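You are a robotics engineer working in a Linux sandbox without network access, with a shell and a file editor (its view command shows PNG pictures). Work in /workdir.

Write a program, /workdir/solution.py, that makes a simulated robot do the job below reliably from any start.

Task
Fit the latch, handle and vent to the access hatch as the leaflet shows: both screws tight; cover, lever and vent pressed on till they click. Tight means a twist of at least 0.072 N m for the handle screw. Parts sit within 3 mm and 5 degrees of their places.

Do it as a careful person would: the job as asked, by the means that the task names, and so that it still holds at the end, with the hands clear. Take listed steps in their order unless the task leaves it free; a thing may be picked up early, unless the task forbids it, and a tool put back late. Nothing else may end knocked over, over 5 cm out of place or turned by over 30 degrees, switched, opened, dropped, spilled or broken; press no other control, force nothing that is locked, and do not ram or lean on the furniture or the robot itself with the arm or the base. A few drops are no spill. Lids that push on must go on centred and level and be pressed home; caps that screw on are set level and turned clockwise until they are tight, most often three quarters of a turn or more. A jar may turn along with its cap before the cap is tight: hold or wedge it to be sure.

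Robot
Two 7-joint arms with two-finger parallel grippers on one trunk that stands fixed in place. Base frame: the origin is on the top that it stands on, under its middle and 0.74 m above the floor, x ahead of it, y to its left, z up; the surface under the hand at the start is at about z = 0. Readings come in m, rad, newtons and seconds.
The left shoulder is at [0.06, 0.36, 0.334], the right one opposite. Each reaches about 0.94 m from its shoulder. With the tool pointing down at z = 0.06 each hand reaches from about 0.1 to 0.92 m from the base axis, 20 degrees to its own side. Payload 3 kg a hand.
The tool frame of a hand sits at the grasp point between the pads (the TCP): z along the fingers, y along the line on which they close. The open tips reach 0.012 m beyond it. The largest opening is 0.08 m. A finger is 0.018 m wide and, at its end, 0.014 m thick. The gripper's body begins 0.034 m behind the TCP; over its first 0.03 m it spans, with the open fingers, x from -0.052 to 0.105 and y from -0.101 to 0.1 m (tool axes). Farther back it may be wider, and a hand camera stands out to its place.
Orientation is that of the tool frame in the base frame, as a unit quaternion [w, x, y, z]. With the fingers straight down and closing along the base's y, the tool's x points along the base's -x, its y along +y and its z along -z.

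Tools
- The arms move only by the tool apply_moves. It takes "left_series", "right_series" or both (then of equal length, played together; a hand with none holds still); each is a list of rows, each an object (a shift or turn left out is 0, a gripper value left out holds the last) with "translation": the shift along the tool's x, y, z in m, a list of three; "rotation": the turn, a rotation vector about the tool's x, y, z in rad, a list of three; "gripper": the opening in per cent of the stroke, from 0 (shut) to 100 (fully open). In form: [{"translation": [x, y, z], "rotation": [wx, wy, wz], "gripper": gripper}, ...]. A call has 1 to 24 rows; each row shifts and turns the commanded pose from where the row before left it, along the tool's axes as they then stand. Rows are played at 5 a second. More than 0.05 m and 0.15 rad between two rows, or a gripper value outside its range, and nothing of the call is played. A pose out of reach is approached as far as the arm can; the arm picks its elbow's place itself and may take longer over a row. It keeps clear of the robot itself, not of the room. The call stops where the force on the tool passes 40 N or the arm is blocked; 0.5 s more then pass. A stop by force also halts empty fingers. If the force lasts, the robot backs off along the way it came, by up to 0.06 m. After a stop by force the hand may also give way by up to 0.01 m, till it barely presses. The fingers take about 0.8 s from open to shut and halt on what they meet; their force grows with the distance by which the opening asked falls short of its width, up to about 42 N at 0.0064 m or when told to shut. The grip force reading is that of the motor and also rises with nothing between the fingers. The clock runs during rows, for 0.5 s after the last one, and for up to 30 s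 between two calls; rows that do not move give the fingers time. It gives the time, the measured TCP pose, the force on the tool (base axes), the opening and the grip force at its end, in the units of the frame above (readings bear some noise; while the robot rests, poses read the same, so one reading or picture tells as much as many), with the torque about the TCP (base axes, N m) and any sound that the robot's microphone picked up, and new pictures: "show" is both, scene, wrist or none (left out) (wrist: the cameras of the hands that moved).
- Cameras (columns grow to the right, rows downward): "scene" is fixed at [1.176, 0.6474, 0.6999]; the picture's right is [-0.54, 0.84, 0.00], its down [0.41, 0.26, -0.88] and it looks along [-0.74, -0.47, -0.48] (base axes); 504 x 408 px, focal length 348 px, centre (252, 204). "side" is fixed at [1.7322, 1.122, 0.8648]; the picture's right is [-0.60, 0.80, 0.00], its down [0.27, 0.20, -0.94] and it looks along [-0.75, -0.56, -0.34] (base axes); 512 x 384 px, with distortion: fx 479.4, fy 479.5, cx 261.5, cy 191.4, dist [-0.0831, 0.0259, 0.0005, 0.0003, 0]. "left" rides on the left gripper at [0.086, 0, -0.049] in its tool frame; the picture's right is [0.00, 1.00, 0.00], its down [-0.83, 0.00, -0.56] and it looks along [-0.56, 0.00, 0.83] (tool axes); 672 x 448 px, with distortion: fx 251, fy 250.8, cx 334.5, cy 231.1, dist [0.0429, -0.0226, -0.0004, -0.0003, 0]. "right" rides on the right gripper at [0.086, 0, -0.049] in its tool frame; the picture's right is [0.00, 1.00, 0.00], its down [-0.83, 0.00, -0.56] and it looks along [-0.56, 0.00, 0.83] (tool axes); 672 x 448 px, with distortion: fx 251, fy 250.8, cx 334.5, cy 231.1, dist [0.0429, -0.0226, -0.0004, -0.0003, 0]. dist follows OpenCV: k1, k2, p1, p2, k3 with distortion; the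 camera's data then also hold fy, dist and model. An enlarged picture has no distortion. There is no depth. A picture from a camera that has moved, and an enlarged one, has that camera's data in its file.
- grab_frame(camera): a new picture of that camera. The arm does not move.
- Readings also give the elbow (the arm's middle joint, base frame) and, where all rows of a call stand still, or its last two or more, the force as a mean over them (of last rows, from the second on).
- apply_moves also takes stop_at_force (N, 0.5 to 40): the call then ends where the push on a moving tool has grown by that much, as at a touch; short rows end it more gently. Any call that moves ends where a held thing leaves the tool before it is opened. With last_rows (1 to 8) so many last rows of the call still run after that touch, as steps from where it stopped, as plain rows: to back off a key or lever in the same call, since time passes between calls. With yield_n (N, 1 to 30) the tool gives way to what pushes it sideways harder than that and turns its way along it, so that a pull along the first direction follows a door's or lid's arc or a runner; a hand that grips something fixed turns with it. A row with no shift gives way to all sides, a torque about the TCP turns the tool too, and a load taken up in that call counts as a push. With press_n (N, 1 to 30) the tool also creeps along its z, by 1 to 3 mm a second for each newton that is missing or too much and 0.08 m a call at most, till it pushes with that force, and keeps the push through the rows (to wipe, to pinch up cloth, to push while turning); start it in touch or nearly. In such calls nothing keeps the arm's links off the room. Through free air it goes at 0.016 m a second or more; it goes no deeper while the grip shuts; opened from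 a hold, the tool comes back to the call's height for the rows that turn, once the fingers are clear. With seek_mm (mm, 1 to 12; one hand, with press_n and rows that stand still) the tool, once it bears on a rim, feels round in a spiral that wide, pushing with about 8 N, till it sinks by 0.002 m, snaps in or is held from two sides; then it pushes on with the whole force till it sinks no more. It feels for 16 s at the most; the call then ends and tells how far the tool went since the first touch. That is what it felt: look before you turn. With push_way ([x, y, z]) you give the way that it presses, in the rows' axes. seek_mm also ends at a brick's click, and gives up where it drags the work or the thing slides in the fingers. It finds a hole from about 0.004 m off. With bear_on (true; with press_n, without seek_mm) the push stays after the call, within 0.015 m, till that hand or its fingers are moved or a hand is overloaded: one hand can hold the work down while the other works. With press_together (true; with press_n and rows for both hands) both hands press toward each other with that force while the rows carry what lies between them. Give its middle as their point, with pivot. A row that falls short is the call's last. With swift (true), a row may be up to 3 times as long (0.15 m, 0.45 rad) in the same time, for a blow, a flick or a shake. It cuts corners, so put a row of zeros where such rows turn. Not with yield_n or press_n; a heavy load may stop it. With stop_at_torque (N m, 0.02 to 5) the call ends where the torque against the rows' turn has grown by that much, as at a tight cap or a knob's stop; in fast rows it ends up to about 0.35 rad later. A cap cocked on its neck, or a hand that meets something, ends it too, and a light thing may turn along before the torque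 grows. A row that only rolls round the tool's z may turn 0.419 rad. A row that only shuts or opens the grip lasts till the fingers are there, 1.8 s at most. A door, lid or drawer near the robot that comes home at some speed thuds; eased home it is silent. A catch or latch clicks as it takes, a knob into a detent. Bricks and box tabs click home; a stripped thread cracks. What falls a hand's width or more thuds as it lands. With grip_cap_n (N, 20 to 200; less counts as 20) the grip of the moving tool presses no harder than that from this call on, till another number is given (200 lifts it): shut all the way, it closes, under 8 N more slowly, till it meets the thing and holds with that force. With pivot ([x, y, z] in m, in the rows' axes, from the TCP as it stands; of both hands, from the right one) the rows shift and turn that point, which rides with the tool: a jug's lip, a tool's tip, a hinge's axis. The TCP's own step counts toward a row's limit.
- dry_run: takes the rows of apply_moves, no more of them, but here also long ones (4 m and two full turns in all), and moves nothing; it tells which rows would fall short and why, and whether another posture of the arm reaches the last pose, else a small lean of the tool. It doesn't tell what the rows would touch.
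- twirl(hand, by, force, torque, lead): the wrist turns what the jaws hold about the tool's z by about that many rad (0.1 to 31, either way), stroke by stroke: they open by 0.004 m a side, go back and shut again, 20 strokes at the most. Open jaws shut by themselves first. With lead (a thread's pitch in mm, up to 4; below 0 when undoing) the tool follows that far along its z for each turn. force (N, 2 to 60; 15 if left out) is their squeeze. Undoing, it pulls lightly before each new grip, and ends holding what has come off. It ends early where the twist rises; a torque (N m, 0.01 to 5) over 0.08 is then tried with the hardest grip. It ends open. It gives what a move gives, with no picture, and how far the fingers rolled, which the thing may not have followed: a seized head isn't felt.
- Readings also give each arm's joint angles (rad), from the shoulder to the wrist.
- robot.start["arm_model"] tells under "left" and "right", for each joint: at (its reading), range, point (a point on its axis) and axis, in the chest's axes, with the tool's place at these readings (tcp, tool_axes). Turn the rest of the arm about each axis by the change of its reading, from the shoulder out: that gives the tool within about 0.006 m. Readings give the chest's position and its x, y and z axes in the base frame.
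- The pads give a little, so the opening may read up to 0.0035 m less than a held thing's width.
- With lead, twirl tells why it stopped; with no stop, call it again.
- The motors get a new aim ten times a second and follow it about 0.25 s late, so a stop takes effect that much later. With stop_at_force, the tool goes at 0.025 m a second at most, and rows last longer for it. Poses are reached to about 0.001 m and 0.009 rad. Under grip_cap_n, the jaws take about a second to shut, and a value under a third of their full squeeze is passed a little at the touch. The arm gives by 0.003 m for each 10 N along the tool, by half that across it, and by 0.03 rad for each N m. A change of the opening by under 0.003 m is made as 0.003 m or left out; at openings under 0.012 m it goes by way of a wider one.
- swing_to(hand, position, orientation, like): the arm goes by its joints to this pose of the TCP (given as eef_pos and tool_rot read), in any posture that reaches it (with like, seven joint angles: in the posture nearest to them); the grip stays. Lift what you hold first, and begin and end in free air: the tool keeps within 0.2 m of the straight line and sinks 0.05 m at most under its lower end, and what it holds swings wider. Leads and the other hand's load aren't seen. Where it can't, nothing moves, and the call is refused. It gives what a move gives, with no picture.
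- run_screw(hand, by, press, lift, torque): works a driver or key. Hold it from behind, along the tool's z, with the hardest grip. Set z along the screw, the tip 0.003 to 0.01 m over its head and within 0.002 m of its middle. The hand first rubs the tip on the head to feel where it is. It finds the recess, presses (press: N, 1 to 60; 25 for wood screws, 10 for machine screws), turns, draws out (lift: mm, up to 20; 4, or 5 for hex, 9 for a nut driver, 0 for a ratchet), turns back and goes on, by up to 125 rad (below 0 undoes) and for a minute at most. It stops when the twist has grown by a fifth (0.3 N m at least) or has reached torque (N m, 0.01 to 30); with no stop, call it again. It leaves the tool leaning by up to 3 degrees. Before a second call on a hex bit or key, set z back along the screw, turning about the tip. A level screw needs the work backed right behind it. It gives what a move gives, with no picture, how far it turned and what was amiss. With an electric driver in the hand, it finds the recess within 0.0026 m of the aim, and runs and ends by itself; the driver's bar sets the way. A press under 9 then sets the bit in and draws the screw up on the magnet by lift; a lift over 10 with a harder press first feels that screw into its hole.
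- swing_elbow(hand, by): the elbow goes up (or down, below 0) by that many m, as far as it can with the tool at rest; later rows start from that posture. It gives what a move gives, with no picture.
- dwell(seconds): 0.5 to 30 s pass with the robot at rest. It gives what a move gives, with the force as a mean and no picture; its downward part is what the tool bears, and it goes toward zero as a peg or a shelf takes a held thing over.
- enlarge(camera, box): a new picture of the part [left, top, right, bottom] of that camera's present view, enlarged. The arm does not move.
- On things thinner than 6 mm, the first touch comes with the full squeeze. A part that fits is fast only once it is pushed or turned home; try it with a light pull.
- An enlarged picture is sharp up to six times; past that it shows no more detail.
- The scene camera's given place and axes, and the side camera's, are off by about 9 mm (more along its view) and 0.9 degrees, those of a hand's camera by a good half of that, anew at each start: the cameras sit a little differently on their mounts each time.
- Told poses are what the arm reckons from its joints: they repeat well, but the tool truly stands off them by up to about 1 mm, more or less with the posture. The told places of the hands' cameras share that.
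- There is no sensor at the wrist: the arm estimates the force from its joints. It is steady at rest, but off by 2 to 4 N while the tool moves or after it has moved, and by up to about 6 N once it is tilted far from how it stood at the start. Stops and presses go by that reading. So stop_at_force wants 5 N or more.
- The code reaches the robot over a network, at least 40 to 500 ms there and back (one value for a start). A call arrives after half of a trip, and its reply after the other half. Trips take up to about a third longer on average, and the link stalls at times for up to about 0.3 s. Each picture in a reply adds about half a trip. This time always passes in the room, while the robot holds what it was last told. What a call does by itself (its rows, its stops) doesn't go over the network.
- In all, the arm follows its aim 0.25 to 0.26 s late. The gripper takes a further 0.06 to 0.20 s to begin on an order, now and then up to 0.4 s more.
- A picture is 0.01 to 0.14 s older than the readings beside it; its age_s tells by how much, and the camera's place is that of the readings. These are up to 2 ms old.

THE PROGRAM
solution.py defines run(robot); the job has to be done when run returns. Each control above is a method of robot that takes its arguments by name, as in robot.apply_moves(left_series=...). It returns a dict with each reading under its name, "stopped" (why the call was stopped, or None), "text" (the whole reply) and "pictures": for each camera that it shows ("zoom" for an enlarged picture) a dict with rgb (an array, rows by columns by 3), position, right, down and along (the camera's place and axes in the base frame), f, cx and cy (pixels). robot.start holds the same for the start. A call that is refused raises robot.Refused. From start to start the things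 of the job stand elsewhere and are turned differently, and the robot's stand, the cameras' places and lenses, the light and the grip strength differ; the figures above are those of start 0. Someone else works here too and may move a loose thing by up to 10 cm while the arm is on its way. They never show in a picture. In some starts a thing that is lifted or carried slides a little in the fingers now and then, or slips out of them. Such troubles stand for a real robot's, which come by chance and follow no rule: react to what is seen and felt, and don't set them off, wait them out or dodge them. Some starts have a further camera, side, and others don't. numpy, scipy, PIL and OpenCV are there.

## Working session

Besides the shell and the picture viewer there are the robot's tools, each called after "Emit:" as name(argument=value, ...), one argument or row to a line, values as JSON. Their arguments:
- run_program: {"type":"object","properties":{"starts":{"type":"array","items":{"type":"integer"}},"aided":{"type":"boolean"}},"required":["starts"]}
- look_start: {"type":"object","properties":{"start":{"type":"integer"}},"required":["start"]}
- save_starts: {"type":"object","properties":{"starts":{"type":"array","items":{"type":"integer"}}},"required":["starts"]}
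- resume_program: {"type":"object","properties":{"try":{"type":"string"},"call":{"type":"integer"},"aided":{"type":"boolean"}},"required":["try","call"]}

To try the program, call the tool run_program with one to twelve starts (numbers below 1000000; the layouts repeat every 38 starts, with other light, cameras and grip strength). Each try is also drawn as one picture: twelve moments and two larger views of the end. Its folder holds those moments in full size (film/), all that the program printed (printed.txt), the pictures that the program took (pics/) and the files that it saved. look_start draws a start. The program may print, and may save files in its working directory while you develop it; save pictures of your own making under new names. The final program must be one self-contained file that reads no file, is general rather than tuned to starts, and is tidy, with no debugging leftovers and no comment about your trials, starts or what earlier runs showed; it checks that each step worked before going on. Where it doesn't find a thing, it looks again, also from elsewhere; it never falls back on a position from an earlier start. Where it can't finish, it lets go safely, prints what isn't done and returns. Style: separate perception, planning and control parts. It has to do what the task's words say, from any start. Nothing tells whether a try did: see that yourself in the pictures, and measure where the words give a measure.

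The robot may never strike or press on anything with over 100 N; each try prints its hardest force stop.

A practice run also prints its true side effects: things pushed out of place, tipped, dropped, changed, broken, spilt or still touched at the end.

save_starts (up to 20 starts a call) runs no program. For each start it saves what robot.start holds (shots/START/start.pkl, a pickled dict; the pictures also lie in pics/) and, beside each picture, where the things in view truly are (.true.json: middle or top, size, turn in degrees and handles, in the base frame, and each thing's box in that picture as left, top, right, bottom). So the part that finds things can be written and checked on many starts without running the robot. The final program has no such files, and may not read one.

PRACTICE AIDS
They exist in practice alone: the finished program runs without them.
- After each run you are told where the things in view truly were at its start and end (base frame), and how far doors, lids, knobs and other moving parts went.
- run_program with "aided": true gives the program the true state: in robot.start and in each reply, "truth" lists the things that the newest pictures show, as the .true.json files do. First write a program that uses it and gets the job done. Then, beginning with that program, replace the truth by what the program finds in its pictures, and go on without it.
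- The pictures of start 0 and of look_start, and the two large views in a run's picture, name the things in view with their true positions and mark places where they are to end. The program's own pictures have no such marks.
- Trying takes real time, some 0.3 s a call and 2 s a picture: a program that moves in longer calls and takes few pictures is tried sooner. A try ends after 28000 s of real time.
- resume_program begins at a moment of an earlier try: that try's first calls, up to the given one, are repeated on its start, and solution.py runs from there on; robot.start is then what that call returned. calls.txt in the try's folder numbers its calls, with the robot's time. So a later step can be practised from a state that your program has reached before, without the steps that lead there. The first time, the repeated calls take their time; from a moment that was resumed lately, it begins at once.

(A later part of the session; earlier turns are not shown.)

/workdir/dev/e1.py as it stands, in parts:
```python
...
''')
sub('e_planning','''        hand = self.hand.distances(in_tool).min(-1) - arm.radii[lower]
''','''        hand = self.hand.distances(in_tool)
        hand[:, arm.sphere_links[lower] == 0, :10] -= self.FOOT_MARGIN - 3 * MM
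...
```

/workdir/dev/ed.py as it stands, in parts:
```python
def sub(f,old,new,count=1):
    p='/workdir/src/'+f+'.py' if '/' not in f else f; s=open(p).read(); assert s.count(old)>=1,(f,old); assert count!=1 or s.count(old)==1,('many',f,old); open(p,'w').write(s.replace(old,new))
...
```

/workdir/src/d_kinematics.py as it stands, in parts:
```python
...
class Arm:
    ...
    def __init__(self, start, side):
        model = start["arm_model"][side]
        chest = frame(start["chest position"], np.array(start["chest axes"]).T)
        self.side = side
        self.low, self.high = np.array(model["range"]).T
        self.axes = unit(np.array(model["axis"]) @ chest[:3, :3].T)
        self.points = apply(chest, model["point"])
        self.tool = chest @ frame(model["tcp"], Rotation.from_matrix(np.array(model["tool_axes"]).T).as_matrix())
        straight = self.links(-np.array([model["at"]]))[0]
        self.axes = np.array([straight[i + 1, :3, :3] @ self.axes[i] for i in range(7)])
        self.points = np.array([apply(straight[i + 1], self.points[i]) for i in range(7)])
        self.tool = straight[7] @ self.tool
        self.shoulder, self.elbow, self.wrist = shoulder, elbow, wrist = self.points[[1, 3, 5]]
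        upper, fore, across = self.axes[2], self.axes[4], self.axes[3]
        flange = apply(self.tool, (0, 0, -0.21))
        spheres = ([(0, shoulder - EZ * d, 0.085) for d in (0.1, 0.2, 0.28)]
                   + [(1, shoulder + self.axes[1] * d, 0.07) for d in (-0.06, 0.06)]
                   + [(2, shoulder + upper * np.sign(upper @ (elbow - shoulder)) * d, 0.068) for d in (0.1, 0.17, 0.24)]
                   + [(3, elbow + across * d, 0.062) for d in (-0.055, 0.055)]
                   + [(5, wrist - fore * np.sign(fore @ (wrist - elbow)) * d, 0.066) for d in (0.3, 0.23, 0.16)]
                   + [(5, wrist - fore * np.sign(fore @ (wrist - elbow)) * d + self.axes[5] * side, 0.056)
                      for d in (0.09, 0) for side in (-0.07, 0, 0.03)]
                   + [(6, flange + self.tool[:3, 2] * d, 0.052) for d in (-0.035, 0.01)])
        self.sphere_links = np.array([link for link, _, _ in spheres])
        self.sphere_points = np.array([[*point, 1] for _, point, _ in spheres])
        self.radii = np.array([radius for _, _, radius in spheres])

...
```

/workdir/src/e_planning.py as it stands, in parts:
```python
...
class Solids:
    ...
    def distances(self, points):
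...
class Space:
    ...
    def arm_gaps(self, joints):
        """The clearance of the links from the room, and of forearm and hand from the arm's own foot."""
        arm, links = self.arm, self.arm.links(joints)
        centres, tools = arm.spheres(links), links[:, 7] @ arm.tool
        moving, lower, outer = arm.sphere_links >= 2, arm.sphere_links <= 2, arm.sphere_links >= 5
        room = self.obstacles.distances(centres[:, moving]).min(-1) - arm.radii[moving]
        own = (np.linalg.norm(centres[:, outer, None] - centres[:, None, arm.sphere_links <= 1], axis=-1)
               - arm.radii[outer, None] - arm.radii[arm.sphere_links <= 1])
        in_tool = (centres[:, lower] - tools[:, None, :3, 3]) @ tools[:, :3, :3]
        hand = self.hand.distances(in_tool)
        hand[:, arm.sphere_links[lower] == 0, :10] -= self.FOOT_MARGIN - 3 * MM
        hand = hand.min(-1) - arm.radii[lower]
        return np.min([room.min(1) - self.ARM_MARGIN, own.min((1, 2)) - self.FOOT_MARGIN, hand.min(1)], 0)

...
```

```bash
cd /workdir/dev; export OMP_NUM_THREADS=1; timeout 500 python3 t84.py 2>&1 | tail -50; grep -n "def hand_shape" -A28 ../src/b_parts.py
```

```text
135 148 the arm would meet the robot's bod own 11 (5, 4) hand 18 (0, 12) slack 0.06 [237. 214. 112.]
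135 158 the arm would meet the robot's bod own 9 (10, 4) hand 3 (0, 13) slack 0.14 [185. 228. 123.]
135 159 the arm would meet the robot's bod own 9 (10, 4) hand 3 (0, 13) slack 0.14 [185. 228. 123.]
135 164 the arm would meet the robot's bod own 13 (9, 4) hand 21 (4, 12) slack 0.10 [217. 220. 112.]
135 207 the arm would meet the robot's bod own 13 (9, 4) hand 20 (0, 12) slack 0.07 [241. 214. 113.]
135 217 the arm would meet the robot's bod own 9 (10, 4) hand 5 (0, 13) slack 0.15 [187. 226. 123.]
135 218 the arm would meet the robot's bod own 9 (10, 4) hand 5 (0, 13) slack 0.15 [187. 226. 124.]
135 223 the arm would meet the robot's bod own 14 (9, 4) hand 22 (4, 12) slack 0.11 [218. 222. 112.]
135 268 the arm would meet the robot's bod own 16 (9, 4) hand 14 (0, 12) slack 0.13 [227. 185. 143.]
135 269 the arm would meet the robot's bod own 16 (9, 4) hand 14 (0, 12) slack 0.13 [227. 185. 143.]
135 270 the arm would meet the robot's bod own 16 (9, 4) hand 14 (0, 12) slack 0.13 [227. 185. 143.]
138 214 the arm can't take that pose from  own 65 (3, 4) hand 161 (4, 12) slack 0.40 [437. 136. 172.]
138 217 joint 6, 7 at its end (1 is at the own 285 (0, 4) hand 360 (7, 14) slack 0.00 [708. 101. 148.]
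172 548 the arm would meet the robot's bod own 51 (10, 4) hand 13 (1, 8) slack -0.01 [198. 307.  87.]
172 554 the arm would meet the robot's bod own 70 (10, 0) hand 14 (1, 9) slack 0.19 [199. 308.  47.]
172 555 the arm would meet the robot's bod own 70 (10, 0) hand 14 (1, 9) slack 0.18 [199. 308.  48.]
172 570 the arm would meet the robot's bod own 71 (10, 4) hand 12 (1, 8) slack -0.01 [215. 310. 102.]
216 459 the arm would meet the robot's bod own 43 (9, 4) hand 13 (1, 9) slack 0.11 [234. 255.  89.]
216 462 the arm would meet the robot's bod own 44 (9, 4) hand 12 (1, 9) slack 0.11 [234. 256.  87.]
216 464 the arm would meet the robot's bod own 44 (9, 4) hand 12 (1, 9) slack 0.11 [234. 256.  87.]
216 465 the arm would meet the robot's bod own 44 (9, 4) hand 12 (1, 9) slack 0.11 [234. 256.  87.]
216 480 the arm would meet the robot's bod own 65 (3, 4) hand 14 (1, 8) slack 0.07 [236. 258.  92.]
216 486 the arm would meet the robot's bod own 78 (6, 0) hand 15 (1, 9) slack 0.19 [236. 257.  67.]
216 487 the arm would meet the robot's bod own 78 (6, 0) hand 14 (1, 9) slack 0.19 [235. 257.  68.]
216 569 the arm would meet the robot's bod own 18 (10, 4) hand 5 (4, 12) slack 0.10 [217. 231. 120.]
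217 421 the arm would meet the robot's bod own 59 (10, 4) hand 4 (0, 9) slack 0.07 [236. 279. 120.]
217 430 the arm would meet the robot's bod own 27 (9, 3) hand 18 (1, 13) slack 0.20 [232. 264.  90.]
223 354 joint 5 at its end (1 is at the sh own 19 (9, 4) hand 47 (0, 14) slack -0.02 [205. 182.  78.]
223 356 joint 5 at its end (1 is at the sh own 19 (9, 4) hand 46 (0, 14) slack -0.02 [204. 182.  77.]
223 384 the arm would meet the robot's bod own -3 (3, 4) hand 72 (4, 12) slack 0.11 [348. 189. 321.]
223 386 joint 5, 6 at its end (1 is at the own 272 (0, 3) hand 311 (3, 12) slack -0.01 [613. 125. 323.]
223 390 joint 5, 6 at its end (1 is at the own 283 (0, 3) hand 341 (7, 14) slack 0.00 [651. 118. 516.]
223 394 joint 5, 6 at its end (1 is at the own 286 (0, 3) hand 347 (7, 14) slack -0.01 [660. 136. 574.]
223 398 joint 5, 6 at its end (1 is at the own 280 (0, 3) hand 337 (7, 14) slack 0.00 [640. 109. 454.]
ok glides
174 86 own 21 hand 1 (3, 12) [260. 262. 141.]
t86 91 own 26 hand 7 (4, 12) [262. 263. 139.]
135 215 own 9 hand 10 (0, 13) [183. 224. 124.]
217 468 own 57 hand 10 (2, 9) [234. 275.  14.]
216 463 own 43 hand 12 (1, 9) [234. 256.  90.]
172 550 own 51 hand 13 (1, 8) [197. 307.  87.]
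216 575 own 49 hand 15 (1, 9) [237. 256.  89.]
174 85 own 11 hand 15 (1, 12) [260. 262.  71.]
172 553 own 70 hand 16 (2, 8) [198. 306.  31.]
t78 209 own 27 hand 17 (1, 12) [261. 262.  70.]
139 89 own 31 hand 18 (4, 12) [262. 214. 142.]
137 218 own 25 hand 18 (4, 12) [261. 213. 142.]
223 83 own 30 hand 18 (4, 12) [261. 214. 141.]
224 84 own 29 hand 19 (4, 12) [262. 215. 141.]
218 90 own 26 hand 19 (4, 12) [261. 213. 142.]
178:def hand_shape(opening):
179-    """The gripper in the tool frame. The first four solids are the pads."""
180-    shape, half = Shape(), opening / MM / 2
181-    for x, zs, ys in ((6, (-6, 12), (0, 14)), (9, (-6, 9), (0, 14)),
182-                      (10, (-14, -6), (3, 20)), (10.5, (-34, -14), (8, 26))):
183-        for side in (-1, 1):
184-            shape.box((-x, x), sorted(side * (half + y) for y in ys), zs, drawn=False)
185-    for xs, y, zs in (((-22, 22), 103, (-64, -34)), ((-32, 32), 104, (-104, -56)), ((-53, -28), 18, (-84, -43)),
186-                      ((28, 72), 8, (-104, -68)), ((-46, 46), 100, (-152, -104))):
187-        shape.box(xs, (-y, y), zs, drawn=False)
188-    shape.box((73, 98), (-18, 18), (-80, -52), drawn=False, rotation=rotations(EY, -34 * DEG))
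189-    return shape.cylinder(96, (-200, -152), drawn=False)
```

```bash
cd /workdir/dev; export OMP_NUM_THREADS=1; cat ed.py; python3 - <<'E'
from ed import *
sub('e_planning','''        hand = self.hand.distances(in_tool)
        hand[:, arm.sphere_links[lower] == 0, :10] -= self.FOOT_MARGIN - 3 * MM
        hand = hand.min(-1) - arm.radii[lower]
''','''        hand = self.hand.distances(in_tool).min(-1) - arm.radii[lower]
''')
sub('d_kinematics','[(0, shoulder - EZ * d, 0.085) for d in (0.1, 0.2, 0.28)]','[(0, shoulder - EZ * d, radius) for d, radius in ((0.1, 0.088), (0.2, 0.099), (0.28, 0.085))]')
E
(python3 t25.py 15 22 > o1 &); timeout 560 python3 t25.py 20 27 > o2; sleep 30; cat o1 o2
```

```text
def sub(f,old,new,count=1):
    p='/workdir/src/'+f+'.py' if '/' not in f else f; s=open(p).read(); assert s.count(old)>=1,(f,old); assert count!=1 or s.count(old)==1,('many',f,old); open(p,'w').write(s.replace(old,new))
def between(f,a,b,new):
    p='/workdir/src/'+f+'.py' if '/' not in f else f; s=open(p).read(); i=s.index(a); j=len(s) if b is None else s.index(b,i+1); open(p,'w').write(s[:i]+new+s[j:])
15 park latch [520, 45] HATCH [-30.  90.] 30 spi:22/22 c5 ros:44/45 way:first screw [no way 8] FAIL first screw **LIFT way:first screw [no way 8] FAIL first screw **SWAP right way:first screw [no way 0] FAIL first screw **LIFT (fir:22/22) fir:46/38 c5 **SWAP left way:second screw [no way 10] FAIL second screw **LIFT way:second screw [no way 10] FAIL second screw **SWAP right way:second screw [no way 0] FAIL second screw **LIFT way:second screw [no way 0] FAIL second screw 104s
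22 spi:23/23 c6 way:first screw [no way 0] FAIL first screw **LIFT way:first screw [no way 0] FAIL first screw **SWAP right way:first screw [no way 0] FAIL first screw **LIFT way:first screw [no way 0] FAIL first screw 42s
20 park latch [520, 75] park first screw [535, 225] HATCH [ 0. 90.] 0 spi:23/22 c6 ros:31/30 (fir:0/0) fir:46/38 (sec:0/0) sec:46/38 way:lever [no way 8] FAIL lever **LIFT (lev:47/45) <38/52> lev:0/0 61s
27 spi:22/23 c5 (fir:0/0) fir:46/38 way:second screw [no way 8] FAIL second screw **LIFT (sec:7/7) sec:46/38 lev:2/7 79s
```

```bash
cd /workdir; cat src/f_choices.py
```

```text
# ======================================================================================
# Planning: views and grasps
# ======================================================================================

def downward(yaw, pitch=0.0):
    """The tool pointing down with its camera facing along yaw; pitch turns the camera downward."""
    return rotations(EZ, yaw) @ rotations(EY, pitch) @ np.diag([-1.0, 1.0, -1.0])


def cheapest(space, now, options, count=1, limit=12):
    """Of options (cost, poses), so many of the best that the arm can reach, as (cost, poses, posture)."""
    found = []
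    for cost, poses in sorted(options, key=lambda option: option[0]):
        if len(found) >= limit or len(found) >= count and cost >= found[count - 1][0]:
            break
        posture, strain = space.best_posture(now, *poses)
        if posture is not None:
            found = sorted([*found, (cost + strain, poses, posture)], key=lambda option: option[0])
    return found[:count]


def plan_views(hand, points, distance, slant, earlier=(), azimuth=None, without=()):
    """Tool poses that show the points well, and from another side than earlier eyes did."""
    space, solids, middle = hand.space(), hand.world.solids(without), points.mean(0)
    offset = place_of(hand.TOLD_MOUNT)
    options = []
    for around, lean, scale in itertools.product(np.arange(16) * math.pi / 8, (0, -14 * DEG, 14 * DEG), (1, 1.4, 1.9)):
        way = bearing(around, slant + lean)
        eye = middle + way * distance * scale
        cost = 5 * hidden(points, eye, solids).mean() + abs(lean) + 1.5 * (scale - 1)
        cost += sum(4 * max(0.0, 0.8 - angle_between(way, other - middle)) for other in earlier)
        cost += 0 if azimuth is None else 2 * abs(wrap(around - azimuth))
        rotation = downward(around + math.pi, max(0.0, 26 * DEG - slant - lean) + min(0.0, 45 * DEG - slant - lean))
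        pose = frame(eye - rotation @ offset, rotation)
        if hand.load is not None:
            cost += 8 * pose[2, 3] + 30 * max(0.0, hand.world.overhang(place_of(pose)) + 0.06)
        options.append((cost + 0.2 * difference(pose, hand.pose)[1], [pose]))
    free = space.gaps([poses[0] for _, poses in options]) > Space.FREE + 5 * MM
    return cheapest(space, hand.joints, itertools.compress(options, free), 4)


def plan_rest(hand):
    """A pose high over the arm's own foot, out of the other arm's way."""
    side = np.sign(hand.arm.shoulder[1])
    return frame(hand.arm.shoulder + (0.27, 0.14 * side, 0.17), downward(0.5 * side))


class Grasps:
    """Ways to hold a part: tool poses in its frame, the points pinched, the widths there and costs."""

    TIP = 12 * MM

    def __init__(self, rows):
        self.poses, self.points, self.widths, self.costs = (np.array(column) for column in zip(*rows))

    @classmethod
    def in_use(cls, hand):
        return cls([(inverse(hand.load[1]), np.zeros(3), hand.opening + 1 * MM, 0.0)])


@functools.lru_cache(maxsize=None)
def grasps_of(kind):
    """All the ways to hold a kind of part in which only the pads touch it."""
    rows, own = [], Solids(kind.shape.solids)
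    for rank, (point, axis, width, past) in enumerate(kind.pinches):
        spots = [(0, depth) for depth in np.linspace(3 * MM, Grasps.TIP - past, 7 if past < 9 * MM else 1)]
        if 0 < past < 9 * MM:
            spots += itertools.product((-4.5 * MM, 4.5 * MM), np.arange(5 * MM, Grasps.TIP - past, 1.7 * MM)[[0, -1]])
        poses, costs = [], []
        for sign, angle, (across, depth) in itertools.product((1, -1), np.arange(48) * 7.5 * DEG, spots):
            rotation = rotations(axis, angle) @ axes_from(np.cross(axis, EY if axis[0] == 1 else EX), sign * axis)
            shallow = (depth - 3 * MM) / max(Grasps.TIP - past - 3 * MM, 1 * MM)
            poses.append(frame(point - rotation @ (across, 0, depth), rotation))
            costs.append(0.15 * rank + 0.8 * shallow ** 2 + 40 * abs(across))
        gaps = own.gaps(hand_solids(round(width / MM + 3)), poses)
        clear = (gaps[:, 4:].min(1) > 1 * MM) & (gaps[:, :4].min(1) > 0.8 * MM)
        rows += [(poses[i], point, width, costs[i]) for i in np.nonzero(clear)[0]]
    return Grasps(rows)


Reach = collections.namedtuple("Reach", "cost grasp held opening tool out over is_nudged")


class Access:
    """The ways in which a hand can get at a part that is at some pose, to take it or to leave it there.

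    Empty, the hand comes from "out" or goes there; with the part it passes through "over".
    The part travels the given way for its last stretch. With a nudge, a turn about the vertical
    and a shift toward one finger, the hand stands off by so much and the closing fingers move the part.
    """

    def __init__(self, hand, kind, pose, play, without=(), way=-0.03 * EZ, grasps=None, wanted=True, nudge=(0, 0)):
        self.hand, self.kind, self.pose, self.way, self.without = hand, kind, pose, way, without
        self.grasps = grasps = grasps or grasps_of(kind)
        self.part, self.solved, self.is_nudged = Solids(kind.shape.placed(pose)), {}, any(nudge)
        copies = pose @ np.array(kind.symmetries)
        upward = np.einsum("ci,gij->gcj", copies[:, 2, :3], grasps.poses[:, :3, :3])
        lean, roll = np.arccos(-upward[..., 2].clip(-1, 1)), np.arcsin(np.abs(upward[..., 1]).clip(0, 1))
        most_roll = 8 * DEG if kind.is_round and len(grasps.costs) > 1 else 40 * DEG
        # Pinched by its ends, a part that is askew would be turned away instead of into line.
        wanted = wanted & ((grasps.widths < 1.6 * kind.radius) | (nudge[0] == 0))
        possible = (lean < 62 * DEG) & (roll < most_roll) & wanted[:, None]
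        self.grasp, self.copy = np.nonzero(possible)
        self.costs = 0.6 * (lean[possible] / (30 * DEG)) ** 2 + 2 * roll[possible]
        self.tools = copies[self.copy] @ grasps.poses[self.grasp]
        room = play + 2 * abs(nudge[1]) + min(2 * kind.radius, 0.06) * math.sin(abs(nudge[0]))
        self.openings = np.minimum(grasps.widths[self.grasp] + room, hand.FULL_OPENING)
        if self.is_nudged:
            points = np.einsum("nij,nj->ni", copies[self.copy, :3, :3], grasps.points[self.grasp]) + copies[self.copy, :3, 3]
            self.tools[:, :3, 3] -= points
            self.tools = turn(EZ, nudge[0]) @ self.tools
            self.tools[:, :3, 3] += points + unit(self.tools[:, :3, 1] * (1, 1, 0)) * nudge[1]
        for tool in hand.world.mishaps:
            self.costs[(np.einsum("nij,ij->n", self.tools[:, :3, :3], tool[:3, :3]) > 2.93)
                       & (np.linalg.norm(self.tools[:, :3, 3] - tool[:3, 3], axis=1) < 15 * MM)] = np.inf
        self.obstacles = hand.world.obstacles(hand.side, without)
        for opening in set(self.openings):
            these = np.nonzero(self.openings == opening)[0]
            self.costs[these] += self.tightness(opening, self.tools[these])
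        self.priors = np.full(len(grasps.costs), np.inf)
        np.minimum.at(self.priors, self.grasp, self.costs)
        self.usable = self.priors < np.inf

    def tightness(self, opening, tools):
        fingers = hand_solids(round(opening / MM))
        gaps = self.obstacles.gaps(fingers, tools, 8 * MM, 0.0) - Space.BODY_MARGIN
        tips, body = gaps[:, :4].min(1), gaps[:, 4:].min(1)
        free = (tips > 0.5 * MM) & (body > 0)
        if self.is_nudged and free.any():
            free[free] = self.part.gaps(fingers, tools[free], 2 * MM).min(1) > 1.5 * MM
        return np.where(free, 0.4 * np.maximum(1 - tips / (2 * MM), 0) + 0.5 * np.maximum(1 - body / (6 * MM), 0), np.inf)

    def way_out(self, space, tool):
        """The poses by which the empty hand gets clear: straight up, or first back along the fingers."""
        play = np.clip(self.part.gaps(space.hand, [tool]).min() - 1 * MM, 0, 2 * MM)
        for back in (0, 0.025, 0.045, 0.08):
            turning = tool @ shift(z=-back)
            poses = [blend(tool, turning, share) for share in np.linspace(0, 1, 7)[1:-1]]
            poses += [moved(turning, EZ * height) for height in np.arange(0, 0.25, 0.01)]
            from_part = self.part.gaps(space.hand, poses).min(1)
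            # Fingers that had to back out from under the part must be well clear of it before they rise.
            from_part[5:] -= 6 * MM if back else play
            gaps = np.minimum(space.hand_gaps(poses), from_part)
            free = np.nonzero(np.minimum(gaps, space.hand.lowest(poses) - Space.CLUTTER)[8:] > Space.FREE + 4 * MM)[0]
            if len(free) and gaps[:8 + free[0]].min() > 0:
                return [turning, poses[8 + free[0]]] if back else [poses[8 + free[0]]]
        return None

    def way_over(self, space, tool):
        """The poses by which the hand gets clear with the part. It may brush what the part lay against."""
        start = moved(tool, -self.way)
        upright = self.way[2] < 0
        for back in (0, 0.025, 0.045, 0.08) if upright else (0,):
            lifted = tool if back else start
            turning = moved(lifted, EZ * 3 * MM) @ shift(z=-back) if back else start
            over = space.lifted(turning)
            if over is not None:
                poses = [blend(a, b, share) for a, b in ((tool, turning), (turning, over)) for share in np.arange(1, 9) / 8]
                brushing = self.obstacles.gaps(space.carried, [tool, *poses]).min(1)
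                if space.hand_gaps(poses).min() > -0.5 * MM and brushing.min() > min(brushing[0], 0) - 2 * MM:
                    return [turning, over]
        return None

    def reach(self, row):
        hand, index, tool = self.hand, self.grasp[row], self.tools[row]
        empty = Space(hand.world, hand.arm, self.openings[row], None, self.without)
        held = inverse(self.kind.symmetries[self.copy[row]] @ self.grasps.poses[index])
        loaded = Space(hand.world, hand.arm, self.grasps.widths[index], (self.kind, held), self.without)
        if self.is_nudged:
            before, after = (self.obstacles.gaps(loaded.carried, [pose]).min() for pose in (self.pose @ inverse(held), tool))
            if after < min(before, 0) - 1.5 * MM:
                return None
        if not len(empty.postures(tool)[0]):
            return None
        out = self.way_out(empty, tool)
        over = out and self.way_over(loaded, tool)
        if not over:
            return None
        cost = self.costs[row] + empty.best_posture(hand.joints, *out[::-1], tool, *over)[1]
        return Reach(cost, index, held, self.openings[row], tool, out, over, self.is_nudged) if cost < np.inf else None

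    def solve(self, index):
        """The best reach with one of the grasps, or None."""
        if index not in self.solved:
            rows, best = np.nonzero((self.grasp == index) & (self.costs < np.inf))[0], None
            priors = self.costs[rows] + [0.3 * difference(self.tools[row], self.hand.pose)[1] for row in rows]
            for prior, row in sorted(zip(priors, rows)):
                if best is not None and prior >= best.cost:
                    break
                reach = self.reach(row)
                best = reach if best is None or reach and reach.cost < best.cost else best
            self.solved[index] = best
        return self.solved[index]


class Choice:
    """Accesses to several places as one. Each comes with the cost of choosing it."""

    def __init__(self, options):
        self.options, self.grasps = options, options[0][1].grasps
        self.priors = np.min([cost + access.priors for cost, access in options], 0)
        self.usable = self.priors < np.inf

    def solve(self, index):
        reaches = [reach._replace(cost=reach.cost + cost) for cost, access in self.options
                   if access.usable[index] and (reach := access.solve(index))]
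        return min(reaches, key=lambda reach: reach.cost, default=None)


def best_transfer(*accesses, patience=40):
    """The cost and the reaches of the best grasp that serves at all the places, or None."""
    grasps = accesses[0].grasps
    priors = grasps.costs + sum(access.priors for access in accesses)
    best, found = None, 0
    for _ in range(patience):
        index = np.argmin(priors)
        if priors[index] == np.inf or best is not None and (priors[index] > best[0] - 0.5 or found > 5):
            break
        reaches = list(itertools.takewhile(bool, (access.solve(index) for access in accesses)))
        alike = np.einsum("gij,ij->g", grasps.poses[:, :3, :3], grasps.poses[index, :3, :3]) > 2.9
        priors[alike] += 0.05 if len(reaches) == len(accesses) else 0.7
        priors[index] = np.inf
        if len(reaches) == len(accesses):
            found += 1
            cost = grasps.costs[index] + sum(reach.cost for reach in reaches)
            best = (cost, *reaches) if best is None or cost < best[0] else best
    return best
```

```bash
cd /workdir/dev; export OMP_NUM_THREADS=1; grep -n "0.099" ../src/d_kinematics.py; python3 - <<'E'
from ed import *
sub('d_kinematics','[(0, shoulder - EZ * d, radius) for d, radius in ((0.1, 0.088), (0.2, 0.099), (0.28, 0.085))]','[(0, shoulder - EZ * d, 0.085) for d in (0.1, 0.2, 0.28)]')
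E
(python3 t25.py 15 27 > o1 &); timeout 560 python3 t25.py 22 20 > o2; sleep 25; cat o1 o2
```

```text
43:        spheres = ([(0, shoulder - EZ * d, radius) for d, radius in ((0.1, 0.088), (0.2, 0.099), (0.28, 0.085))]
15 park latch [520, 45] HATCH [-30.  90.] 30 spi:22/22 c5 ros:44/45 (fir:22/22) fir:46/37 way:second screw [no way 17] FAIL second screw **LIFT way:second screw [no way 17] FAIL second screw **SWAP right (sec:22/22) (sec:1/1) sec:46/37 c6 **SWAP left (lev:1/0) <45/45> lev:0/0 105s
22 spi:23/23 c6 way:first screw [no way 2] FAIL first screw **LIFT (fir:16/16) fir:46/38 (sec:7/7) sec:46/38 way:lever [no way 0] FAIL lever **LIFT (lev:7/7) <38/52> lev:7/7 61s
20 park latch [520, 75] park first screw [535, 225] HATCH [ 0. 90.] 0 spi:23/22 c6 ros:31/30 (fir:0/0) fir:46/38 (sec:0/0) sec:46/38 way:lever [no way 17] FAIL lever **LIFT (lev:25/23) <45/45> lev:0/0 52s
```

```bash
cd /workdir; cat src/f_moves.py
```

```text
# ======================================================================================
# Planning: getting a part from where it lies to its seat
# ======================================================================================

# How far above its place a part may be let go where the fingertips would touch first.
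RAISES = (0, 1 * MM, 2.5 * MM)
# A screw is led as deep into its hole as the fingertips allow, since it may tip over as it drops.
SCREW_RAISES = (-3.5 * MM, -2 * MM, -1 * MM, *RAISES, 4.5 * MM)


def nudges(kind):
    """The nudges that the part will follow, the smallest first."""
    most = {SCREW: 45, LEVER: 15}.get(kind, 0 if kind.is_round else 30)
    shifts = [0] if kind is SPINDLE else [0, -12 * MM, 12 * MM, -24 * MM, 24 * MM]
    pairs = itertools.product(np.arange(-most, most + 1, 15) * DEG, shifts)
    return sorted(pairs, key=lambda nudge: abs(nudge[0]) + 25 * abs(nudge[1]))


def sources(hand, part, without=()):
    """The accesses to a loose part that leave room for the hand, the plainest first."""
    for nudge in nudges(part.kind):
        for play in (8 * MM,) if any(nudge) else (8 * MM, 4 * MM):
            access = Access(hand, part.kind, part.pose, play, [part, *without], nudge=nudge)
            if access.usable.any():
                yield access


def release_pose(world, part):
    return world.hatch.pose @ moved(part.seat.home, part.seat.short)


def seated_like(world, part, pose):
    """The pose of the part at its seat that is most like the given one."""
    return min((world.hatch.pose @ part.seat.home @ copy for copy in part.kind.symmetries),
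               key=lambda home: difference(home, pose)[1])


def misfit(world, part, pose):
    """How far a part at that pose is beside its way into the seat, how far short of home, and by what angle."""
    home, way = seated_like(world, part, pose), world.hatch.pose[:3, :3] @ unit(part.seat.way)
    offset = apply(pose, part.kind.middle) - apply(home, part.kind.middle)
    angle = angle_between(pose[:3, 2], home[:3, 2]) if part.kind.is_round else difference(pose, home)[1]
    return np.linalg.norm(np.cross(offset, way)), -offset @ way, angle


def may_be_at_seat(world, part):
    if part.pose is None:
        seat = place_of(world.hatch.pose @ part.seat.home)
        return part.last_place is None or np.linalg.norm((part.last_place - seat)[:2]) < 0.06
    aside, out, angle = misfit(world, part, part.pose)
    return aside < 6 * MM and -6 * MM < out < 0.04 and angle < 20 * DEG


def is_on_spindle(world, pose):
    return np.linalg.norm((place_of(pose) - place_of(world.hatch.pose @ SPINDLE_AXIS))[:2]) < 8 * MM and pose[2, 2] > 0.9


def drooping_like(world, pose):
    """The pose near the given one in which the lever rests on the spindle before it is pressed on."""
    quarters = round(yaw_of(inverse(world.hatch.pose) @ pose) / (90 * DEG))
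    return world.hatch.pose @ SPINDLE_AXIS @ flat(0, 0, 71 * MM, quarters * 90 * DEG) @ turn(EY, 6 * DEG)


def has_room(world, part, pose):
    """Whether the part can be at that pose without being inside another thing."""
    return Solids(world.solids([part])).gaps(Solids(part.kind.shape.solids), [pose]).min() > -3 * MM


def has_shifted(kind, before, after, tolerance):
    return np.linalg.norm(apply(before, kind.corners) - apply(after, kind.corners), axis=1).max() > tolerance


def anchor_of(world, part):
    """The thing that shows best where the part's seat is."""
    kind = {SCREW: PLATE, COVER: PLATE, LEVER: COVER}.get(part.kind)
    return next((other for other in world.parts if other.kind is kind), world.hatch)


def shows_enough(hand, kind, grasps):
    """With which grasps the hand's camera can tell where a part is. A screw must point past its own head."""
    if kind is not SCREW:
        return True
    cosines = unit(grasps.poses[:, :3] @ hand.TOLD_MOUNT[:, 3])[:, 2]
    return (cosines < math.cos(13 * DEG)) & (cosines > math.cos(65 * DEG)) & (grasps.widths < 15 * MM)


def holds_neck(poses):
    """Whether tools at these poses in the lever's frame hold it by the neck from above, and so can press it on."""
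    return (np.hypot(poses[..., 0, 3], poses[..., 1, 3]) < 9 * MM) & (poses[..., 2, 2] < -math.cos(25 * DEG))


def seat_accesses(hand, part, without=(), grasps=None, raised=0.0):
    """The accesses to a part's seat, with their costs. The lever can also wait there for a better grip."""
    grasps, world = grasps or grasps_of(part.kind), hand.world
    pose, way = moved(release_pose(world, part), EZ * raised), world.hatch.pose[:3, :3] @ part.seat.way
    options = [(0, 0, shows_enough(hand, part.kind, grasps))]
    if part.kind is LEVER:
        waiting = [(4, 0, ~holds_neck(grasps.poses))] + [(7, yaw, True) for yaw in (90, 180, 270)]
        is_waiting = part.pose is not None and is_on_spindle(world, part.pose)
        options = [(0, 0, holds_neck(grasps.poses))] + [(cost + 10 * is_waiting, *rest) for cost, *rest in waiting]
    return [(cost, Access(hand, part.kind, pose @ turn(EZ, yaw * DEG), 5 * MM, [part, *without], way, grasps, wanted))
            for cost, yaw, wanted in options]


def plan_delivery(hand, part):
    """The reach by which the part that the hand holds gets to its seat."""
    for raised in SCREW_RAISES if part.kind is SCREW else RAISES:
        transfer = best_transfer(Choice(seat_accesses(hand, part, (), Grasps.in_use(hand), raised)))
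        if transfer:
            return transfer[1]
    return None


def still_serves(hand, part, reach, tool):
    """Whether a reach to a part's seat can be used with the tool at another pose, as the part is held by now."""
    distance, angle = difference(inverse(reach.held), inverse(hand.load[1]))
    return distance < 5 * MM and angle < 10 * DEG and hand.space(reach.opening, [part]).hand_gaps([tool])[0] > -1 * MM


def plan_leaving(hand, part, pose, way=-0.03 * EZ):
    """The cost and the reach by which the part that the hand holds gets to a pose."""
    for raised in RAISES:
        transfer = best_transfer(Access(hand, part.kind, moved(pose, EZ * raised), 5 * MM, [part], way, Grasps.in_use(hand)))
        if transfer:
            return transfer[0] + 400 * raised, transfer[1]
    return None


def stopovers(world, part):
    """Poses in which the part can wait on the hatch's top, clear of its holes and of what is on it."""
    kind, others = part.kind, Solids(world.solids([part, world.hatch]))
    own = Solids(kind.shape.solids)
    spots = ((-40, -42), (45, 50), (-62, -48), (65, 52)) if kind.radius < 0.05 else ((-25, -45), (30, 45), (0, 0))
    for (x, y), up, step in itertools.product(spots, kind.ups, range(1 if kind in (VENT, CASSETTE) else 12)):
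        yaw = 150 * DEG * step
        pose = world.hatch.pose @ kind.lying(up, x * MM, y * MM, yaw, HATCH_TOP + 0.5 * MM)
        corners = apply(inverse(world.hatch.pose) @ pose, kind.corners)[:, :2]
        if np.all(np.abs(corners) < (0.135, 0.105)) and others.gaps(own, [pose]).min() > 8 * MM:
            yield pose


def parking_places(world, part, keep_out):
    """Poses on the bench, with room around them and away from the solids that are to be kept clear."""
    kind = part.kind
    grid = apply(world.bench, [(x, y, 0) for x in np.arange(-0.08, 0.55, 0.015) for y in np.arange(-0.06, 0.25, 0.015)])
    low = Solids(world.solids([part]) + keep_out).distances(grid + 10 * MM * EZ).min(1) - kind.radius
    high = Solids(world.solids([part]) + keep_out).distances(grid + 70 * MM * EZ).min(1) - kind.radius
    room = np.min([low, 0.6 * high, 0.02 - 1.5 * (world.overhang(grid) + kind.radius)], 0)
    up = max(kind.ups, key=lambda up: up @ (part.pose[2, :3] if part.pose is not None else EZ))
    for rank in range(5):
        best = np.argmax(room)
        if room[best] > 3 * MM:
            for step in range(1 if kind in (VENT, CASSETTE) else 8):
                yield rank, kind.lying(up, *grid[best, :2], yaw_of(world.bench) + 135 * DEG * step, 0.5 * MM)
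        room[np.linalg.norm(grid - grid[best], axis=1) < 0.04] = -1


def as_held(hand, pose):
    """The pose in which the held part is when the fingers come straight down at the place of another pose."""
    kind, held = hand.load
    tool = frame((0, 0, Grasps.TIP), downward(yaw_of(pose)))
    lowest = min(apply(tool @ held, kind.corners)[:, 2].min(), 0)
    offset = apply(pose, kind.middle) - apply(tool @ held, kind.middle)
    return moved(tool @ held, (*offset[:2], apply(pose, kind.corners)[:, 2].min() + 1 * MM - lowest))


def rank_stopovers(hand, part, seat):
    """The stopovers with the cost of getting on from there.

    Those from which the part can go straight to its seat come first, then those that lie most like them.
    """
    onward = [Access(hand, part.kind, moved(pose, -EZ * 0.7 * MM), 8 * MM, [part], wanted=seat.usable)
              for pose in stopovers(hand.world, part)]
    good = []
    for access in sorted(onward, key=lambda access: np.min(seat.grasps.costs + access.priors + seat.priors))[:16]:
        transfer = best_transfer(access, seat, patience=8)
        good += [(transfer[0], access.pose)] if transfer else []
    ups = [pose[2, :3] for _, pose in good] or [EZ]
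    rest = [(20 + 10 * min(angle_between(access.pose[2, :3], up) for up in ups), access.pose) for access in onward]
    return [(cost, moved(pose, EZ * 0.7 * MM)) for cost, pose in sorted(good + rest, key=lambda place: round(place[0], 1))]


def plan_putting(hand, part, places, source=None):
    """The reaches at the source (if the part is not held yet) and at the best of the places (cost, pose)."""
    best, found = (np.inf,), 0
    for cost, pose in places:
        if cost + 1 > best[0] or found >= 4:
            break
        if source is None:
            transfer = plan_leaving(hand, part, pose)
        else:
            transfer = best_transfer(source, Access(hand, part.kind, pose, 5 * MM, [part], wanted=source.usable),
                                     patience=8)
        if transfer:
            best, found = min(best, (cost + transfer[0], *transfer[1:]), key=lambda option: option[0]), found + 1
    return best[1:]


def plan_fetch(hand, part, places, seat=None):
    """The reach by which to take a part so that it can go to its seat, or else to one of places()."""
    for source in itertools.islice(sources(hand, part), 6):
        direct = seat and best_transfer(source, seat)
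        if direct:
            return direct[1]
        reaches = best_transfer(source) and plan_putting(hand, part, places(), source)
        if reaches:
            return reaches[0]
    return None


def some_reaches(accesses, count=40):
    """Reaches with the hand turned in many different ways."""
    found = []
    for access in itertools.islice(accesses, 8):
        costs = access.costs + access.grasps.costs[access.grasp]
        while costs.min() < np.inf and len(found) < count:
            row = np.argmin(costs)
            found += filter(None, [access.reach(row)])
            costs[np.einsum("nij,ij->n", access.tools[:, :3, :3], access.tools[row, :3, :3]) > 2.97] = np.inf
    return found


def swept_by(reach, kind):
    """The solids of hand and part along a reach."""
    hand = hand_shape(reach.opening)
    return ([solid for pose in (reach.tool, *reach.out) for solid in hand.placed(pose)]
            + [solid for pose in (reach.tool, *reach.over) for solid in kind.shape.placed(pose @ reach.held)])


def blockers_of(solids, things):
    """The things that are in the way of the solids."""
    return [thing for thing in things
            if Solids(solids).gaps(Solids(thing.kind.shape.solids), [thing.pose]).min() < 2.5 * MM]


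# ======================================================================================
# Planning: moving the hatch
# ======================================================================================

def hatch_solids(world):
    """The hatch with all that is in or on it, in its own frame."""
    riders = [solid for part in world.riders() for solid in part.kind.shape.placed(inverse(world.hatch.pose) @ part.pose)]
    return HATCH.shape.solids + riders


def leaves_seats_free(world, hatches):
    """For which of the hatch's poses the hand has room at all the seats that are still empty."""
    room, free = Solids(SURROUNDINGS.placed(world.bench) + world.solids([world.hatch, *world.parts])), True
    for part in (part for part in world.parts if not part.fitted and part.kind in (LATCH, COVER, VENT)):
        if part.kind is LATCH:
            tools = [frame((-0.062, 0.17, 0.035), downward(yaw)) for yaw in (90 * DEG, -90 * DEG)]
        else:
            tools = [frame((*part.seat.home[:2, 3], 0.065), downward(yaw * DEG)) for yaw in (0, 90, 180, 270)]
        gaps = [room.gaps(hand_solids(30 if part.kind is LATCH else 70), hatches @ tool, 0.02, 0.0).min(1) for tool in tools]
        free &= np.sum(np.array(gaps) > 8 * MM, 0) >= (2 if part.kind is COVER else 1)
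    return free


def hatch_path(start, goal):
    distance, angle = difference(start, goal)
    count = max(2, math.ceil(distance / 0.02 + angle / (10 * DEG)))
    return np.array([blend(start, goal, share) for share in np.linspace(0, 1, count + 1)])


def plan_drag(hand, path, without=()):
    """How the hand can drag the hatch furthest along the path: its poses, its opening and the posture."""
    world, best = hand.world, None
    for (point, yaw, opening), flip in itertools.product(HATCH_WALLS, (0, math.pi)):
        space = Space(world, hand.arm, opening, None, [world.hatch, *world.riders(), *without])
        grasp = frame(point, downward(yaw + flip))
        tools = path @ grasp
        lift = EZ * 45 * MM
        riders = hatch_solids(world)[len(HATCH.shape.solids):]
        if riders and Solids(riders).gaps(space.hand, [grasp]).min() < 3 * MM:
            continue
        free = np.minimum(space.hand_gaps(tools), space.hand_gaps([moved(tool, lift) for tool in tools])) > 5 * MM
        count = len(tools) if free.all() else int(np.argmin(free))
        while count > 1:
            posture, cost = space.best_posture(hand.joints, moved(tools[0], lift), *tools[:count],
                                               moved(tools[count - 1], lift))
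            if posture is not None:
                best = min(best or (np.inf,), (cost + 400 * point[2] - 10 * count, tools[:count], opening, posture),
                           key=lambda option: option[0])
                break
            count -= 1 + count // 5
    return best and best[1:]


def plan_hatch_move(hand, wishes=()):
    """A path for the hatch to where its seats are free and it keeps out of one of the wishes (lists of solids).

    Also gives the loose parts that have to go first, and the solids that they have to stay away from.
    """
    world, start = hand.world, hand.world.hatch.pose
    own, movable = Solids(hatch_solids(world)), [world.hatch, *world.parts]
    fixed = Solids(SURROUNDINGS.placed(world.bench)[1:] + world.solids(movable))
    steps = np.arange(-9, 10) * 15 * MM
    moves = np.array(list(itertools.product(steps, steps, np.arange(-11, 12) * 15 * DEG)))
    goals = np.array([flat(*(start[:3, 3] + (x, y, 0)), yaw_of(start) + yaw) for x, y, yaw in moves])
    costs = np.hypot(moves[:, 0], moves[:, 1]) + 0.1 * np.abs(moves[:, 2])
    corners = apply(inverse(world.bench), np.einsum("nij,cj->nci", goals[:, :3, :3], HATCH.corners[:8]) + goals[:, None, :3, 3])
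    keep = np.nonzero(np.all(corners[..., :2] < world.BENCH_TOP[1], (1, 2)) & (costs > 0))[0]
    keep = keep[fixed.gaps(Solids(HATCH.shape.solids[:1]), goals[keep], 0.01).min(1) > 4 * MM]
    keep = keep[leaves_seats_free(world, goals[keep])]
    if wishes:
        keep = keep[np.any([Solids(wish).gaps(own, goals[keep], 0.01, 0.0).min(1) > 8 * MM for wish in wishes], 0)]
    loose, options = [part for part in world.loose() if part not in world.riders()], []
    for index in keep[np.argsort(costs[keep])][:300]:
        path = hatch_path(start, goals[index])
        gaps = fixed.gaps(own, path, 0.01).min(1)
        if gaps.min() > min(gaps[0] - 1 * MM, 3 * MM):
            in_the_way = []
            for part in loose:
                gaps = Solids(part.kind.shape.placed(part.pose)).gaps(own, path, 0.01).min(1)
                in_the_way += [part] * bool(gaps.min() < min(gaps[0] - 1 * MM, 6 * MM))
            options.append((costs[index] + 0.07 * len(in_the_way), path, in_the_way))
    for _, path, in_the_way in sorted(options, key=lambda option: option[0])[:40]:
        done = 1
        while done < len(path) and (drag := plan_drag(hand, path[done - 1:], in_the_way)):
            done += len(drag[0]) - 1
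        if done == len(path):
            yield path, in_the_way, [solid for pose in path for solid in HATCH.shape.placed(pose)[:1]]
```

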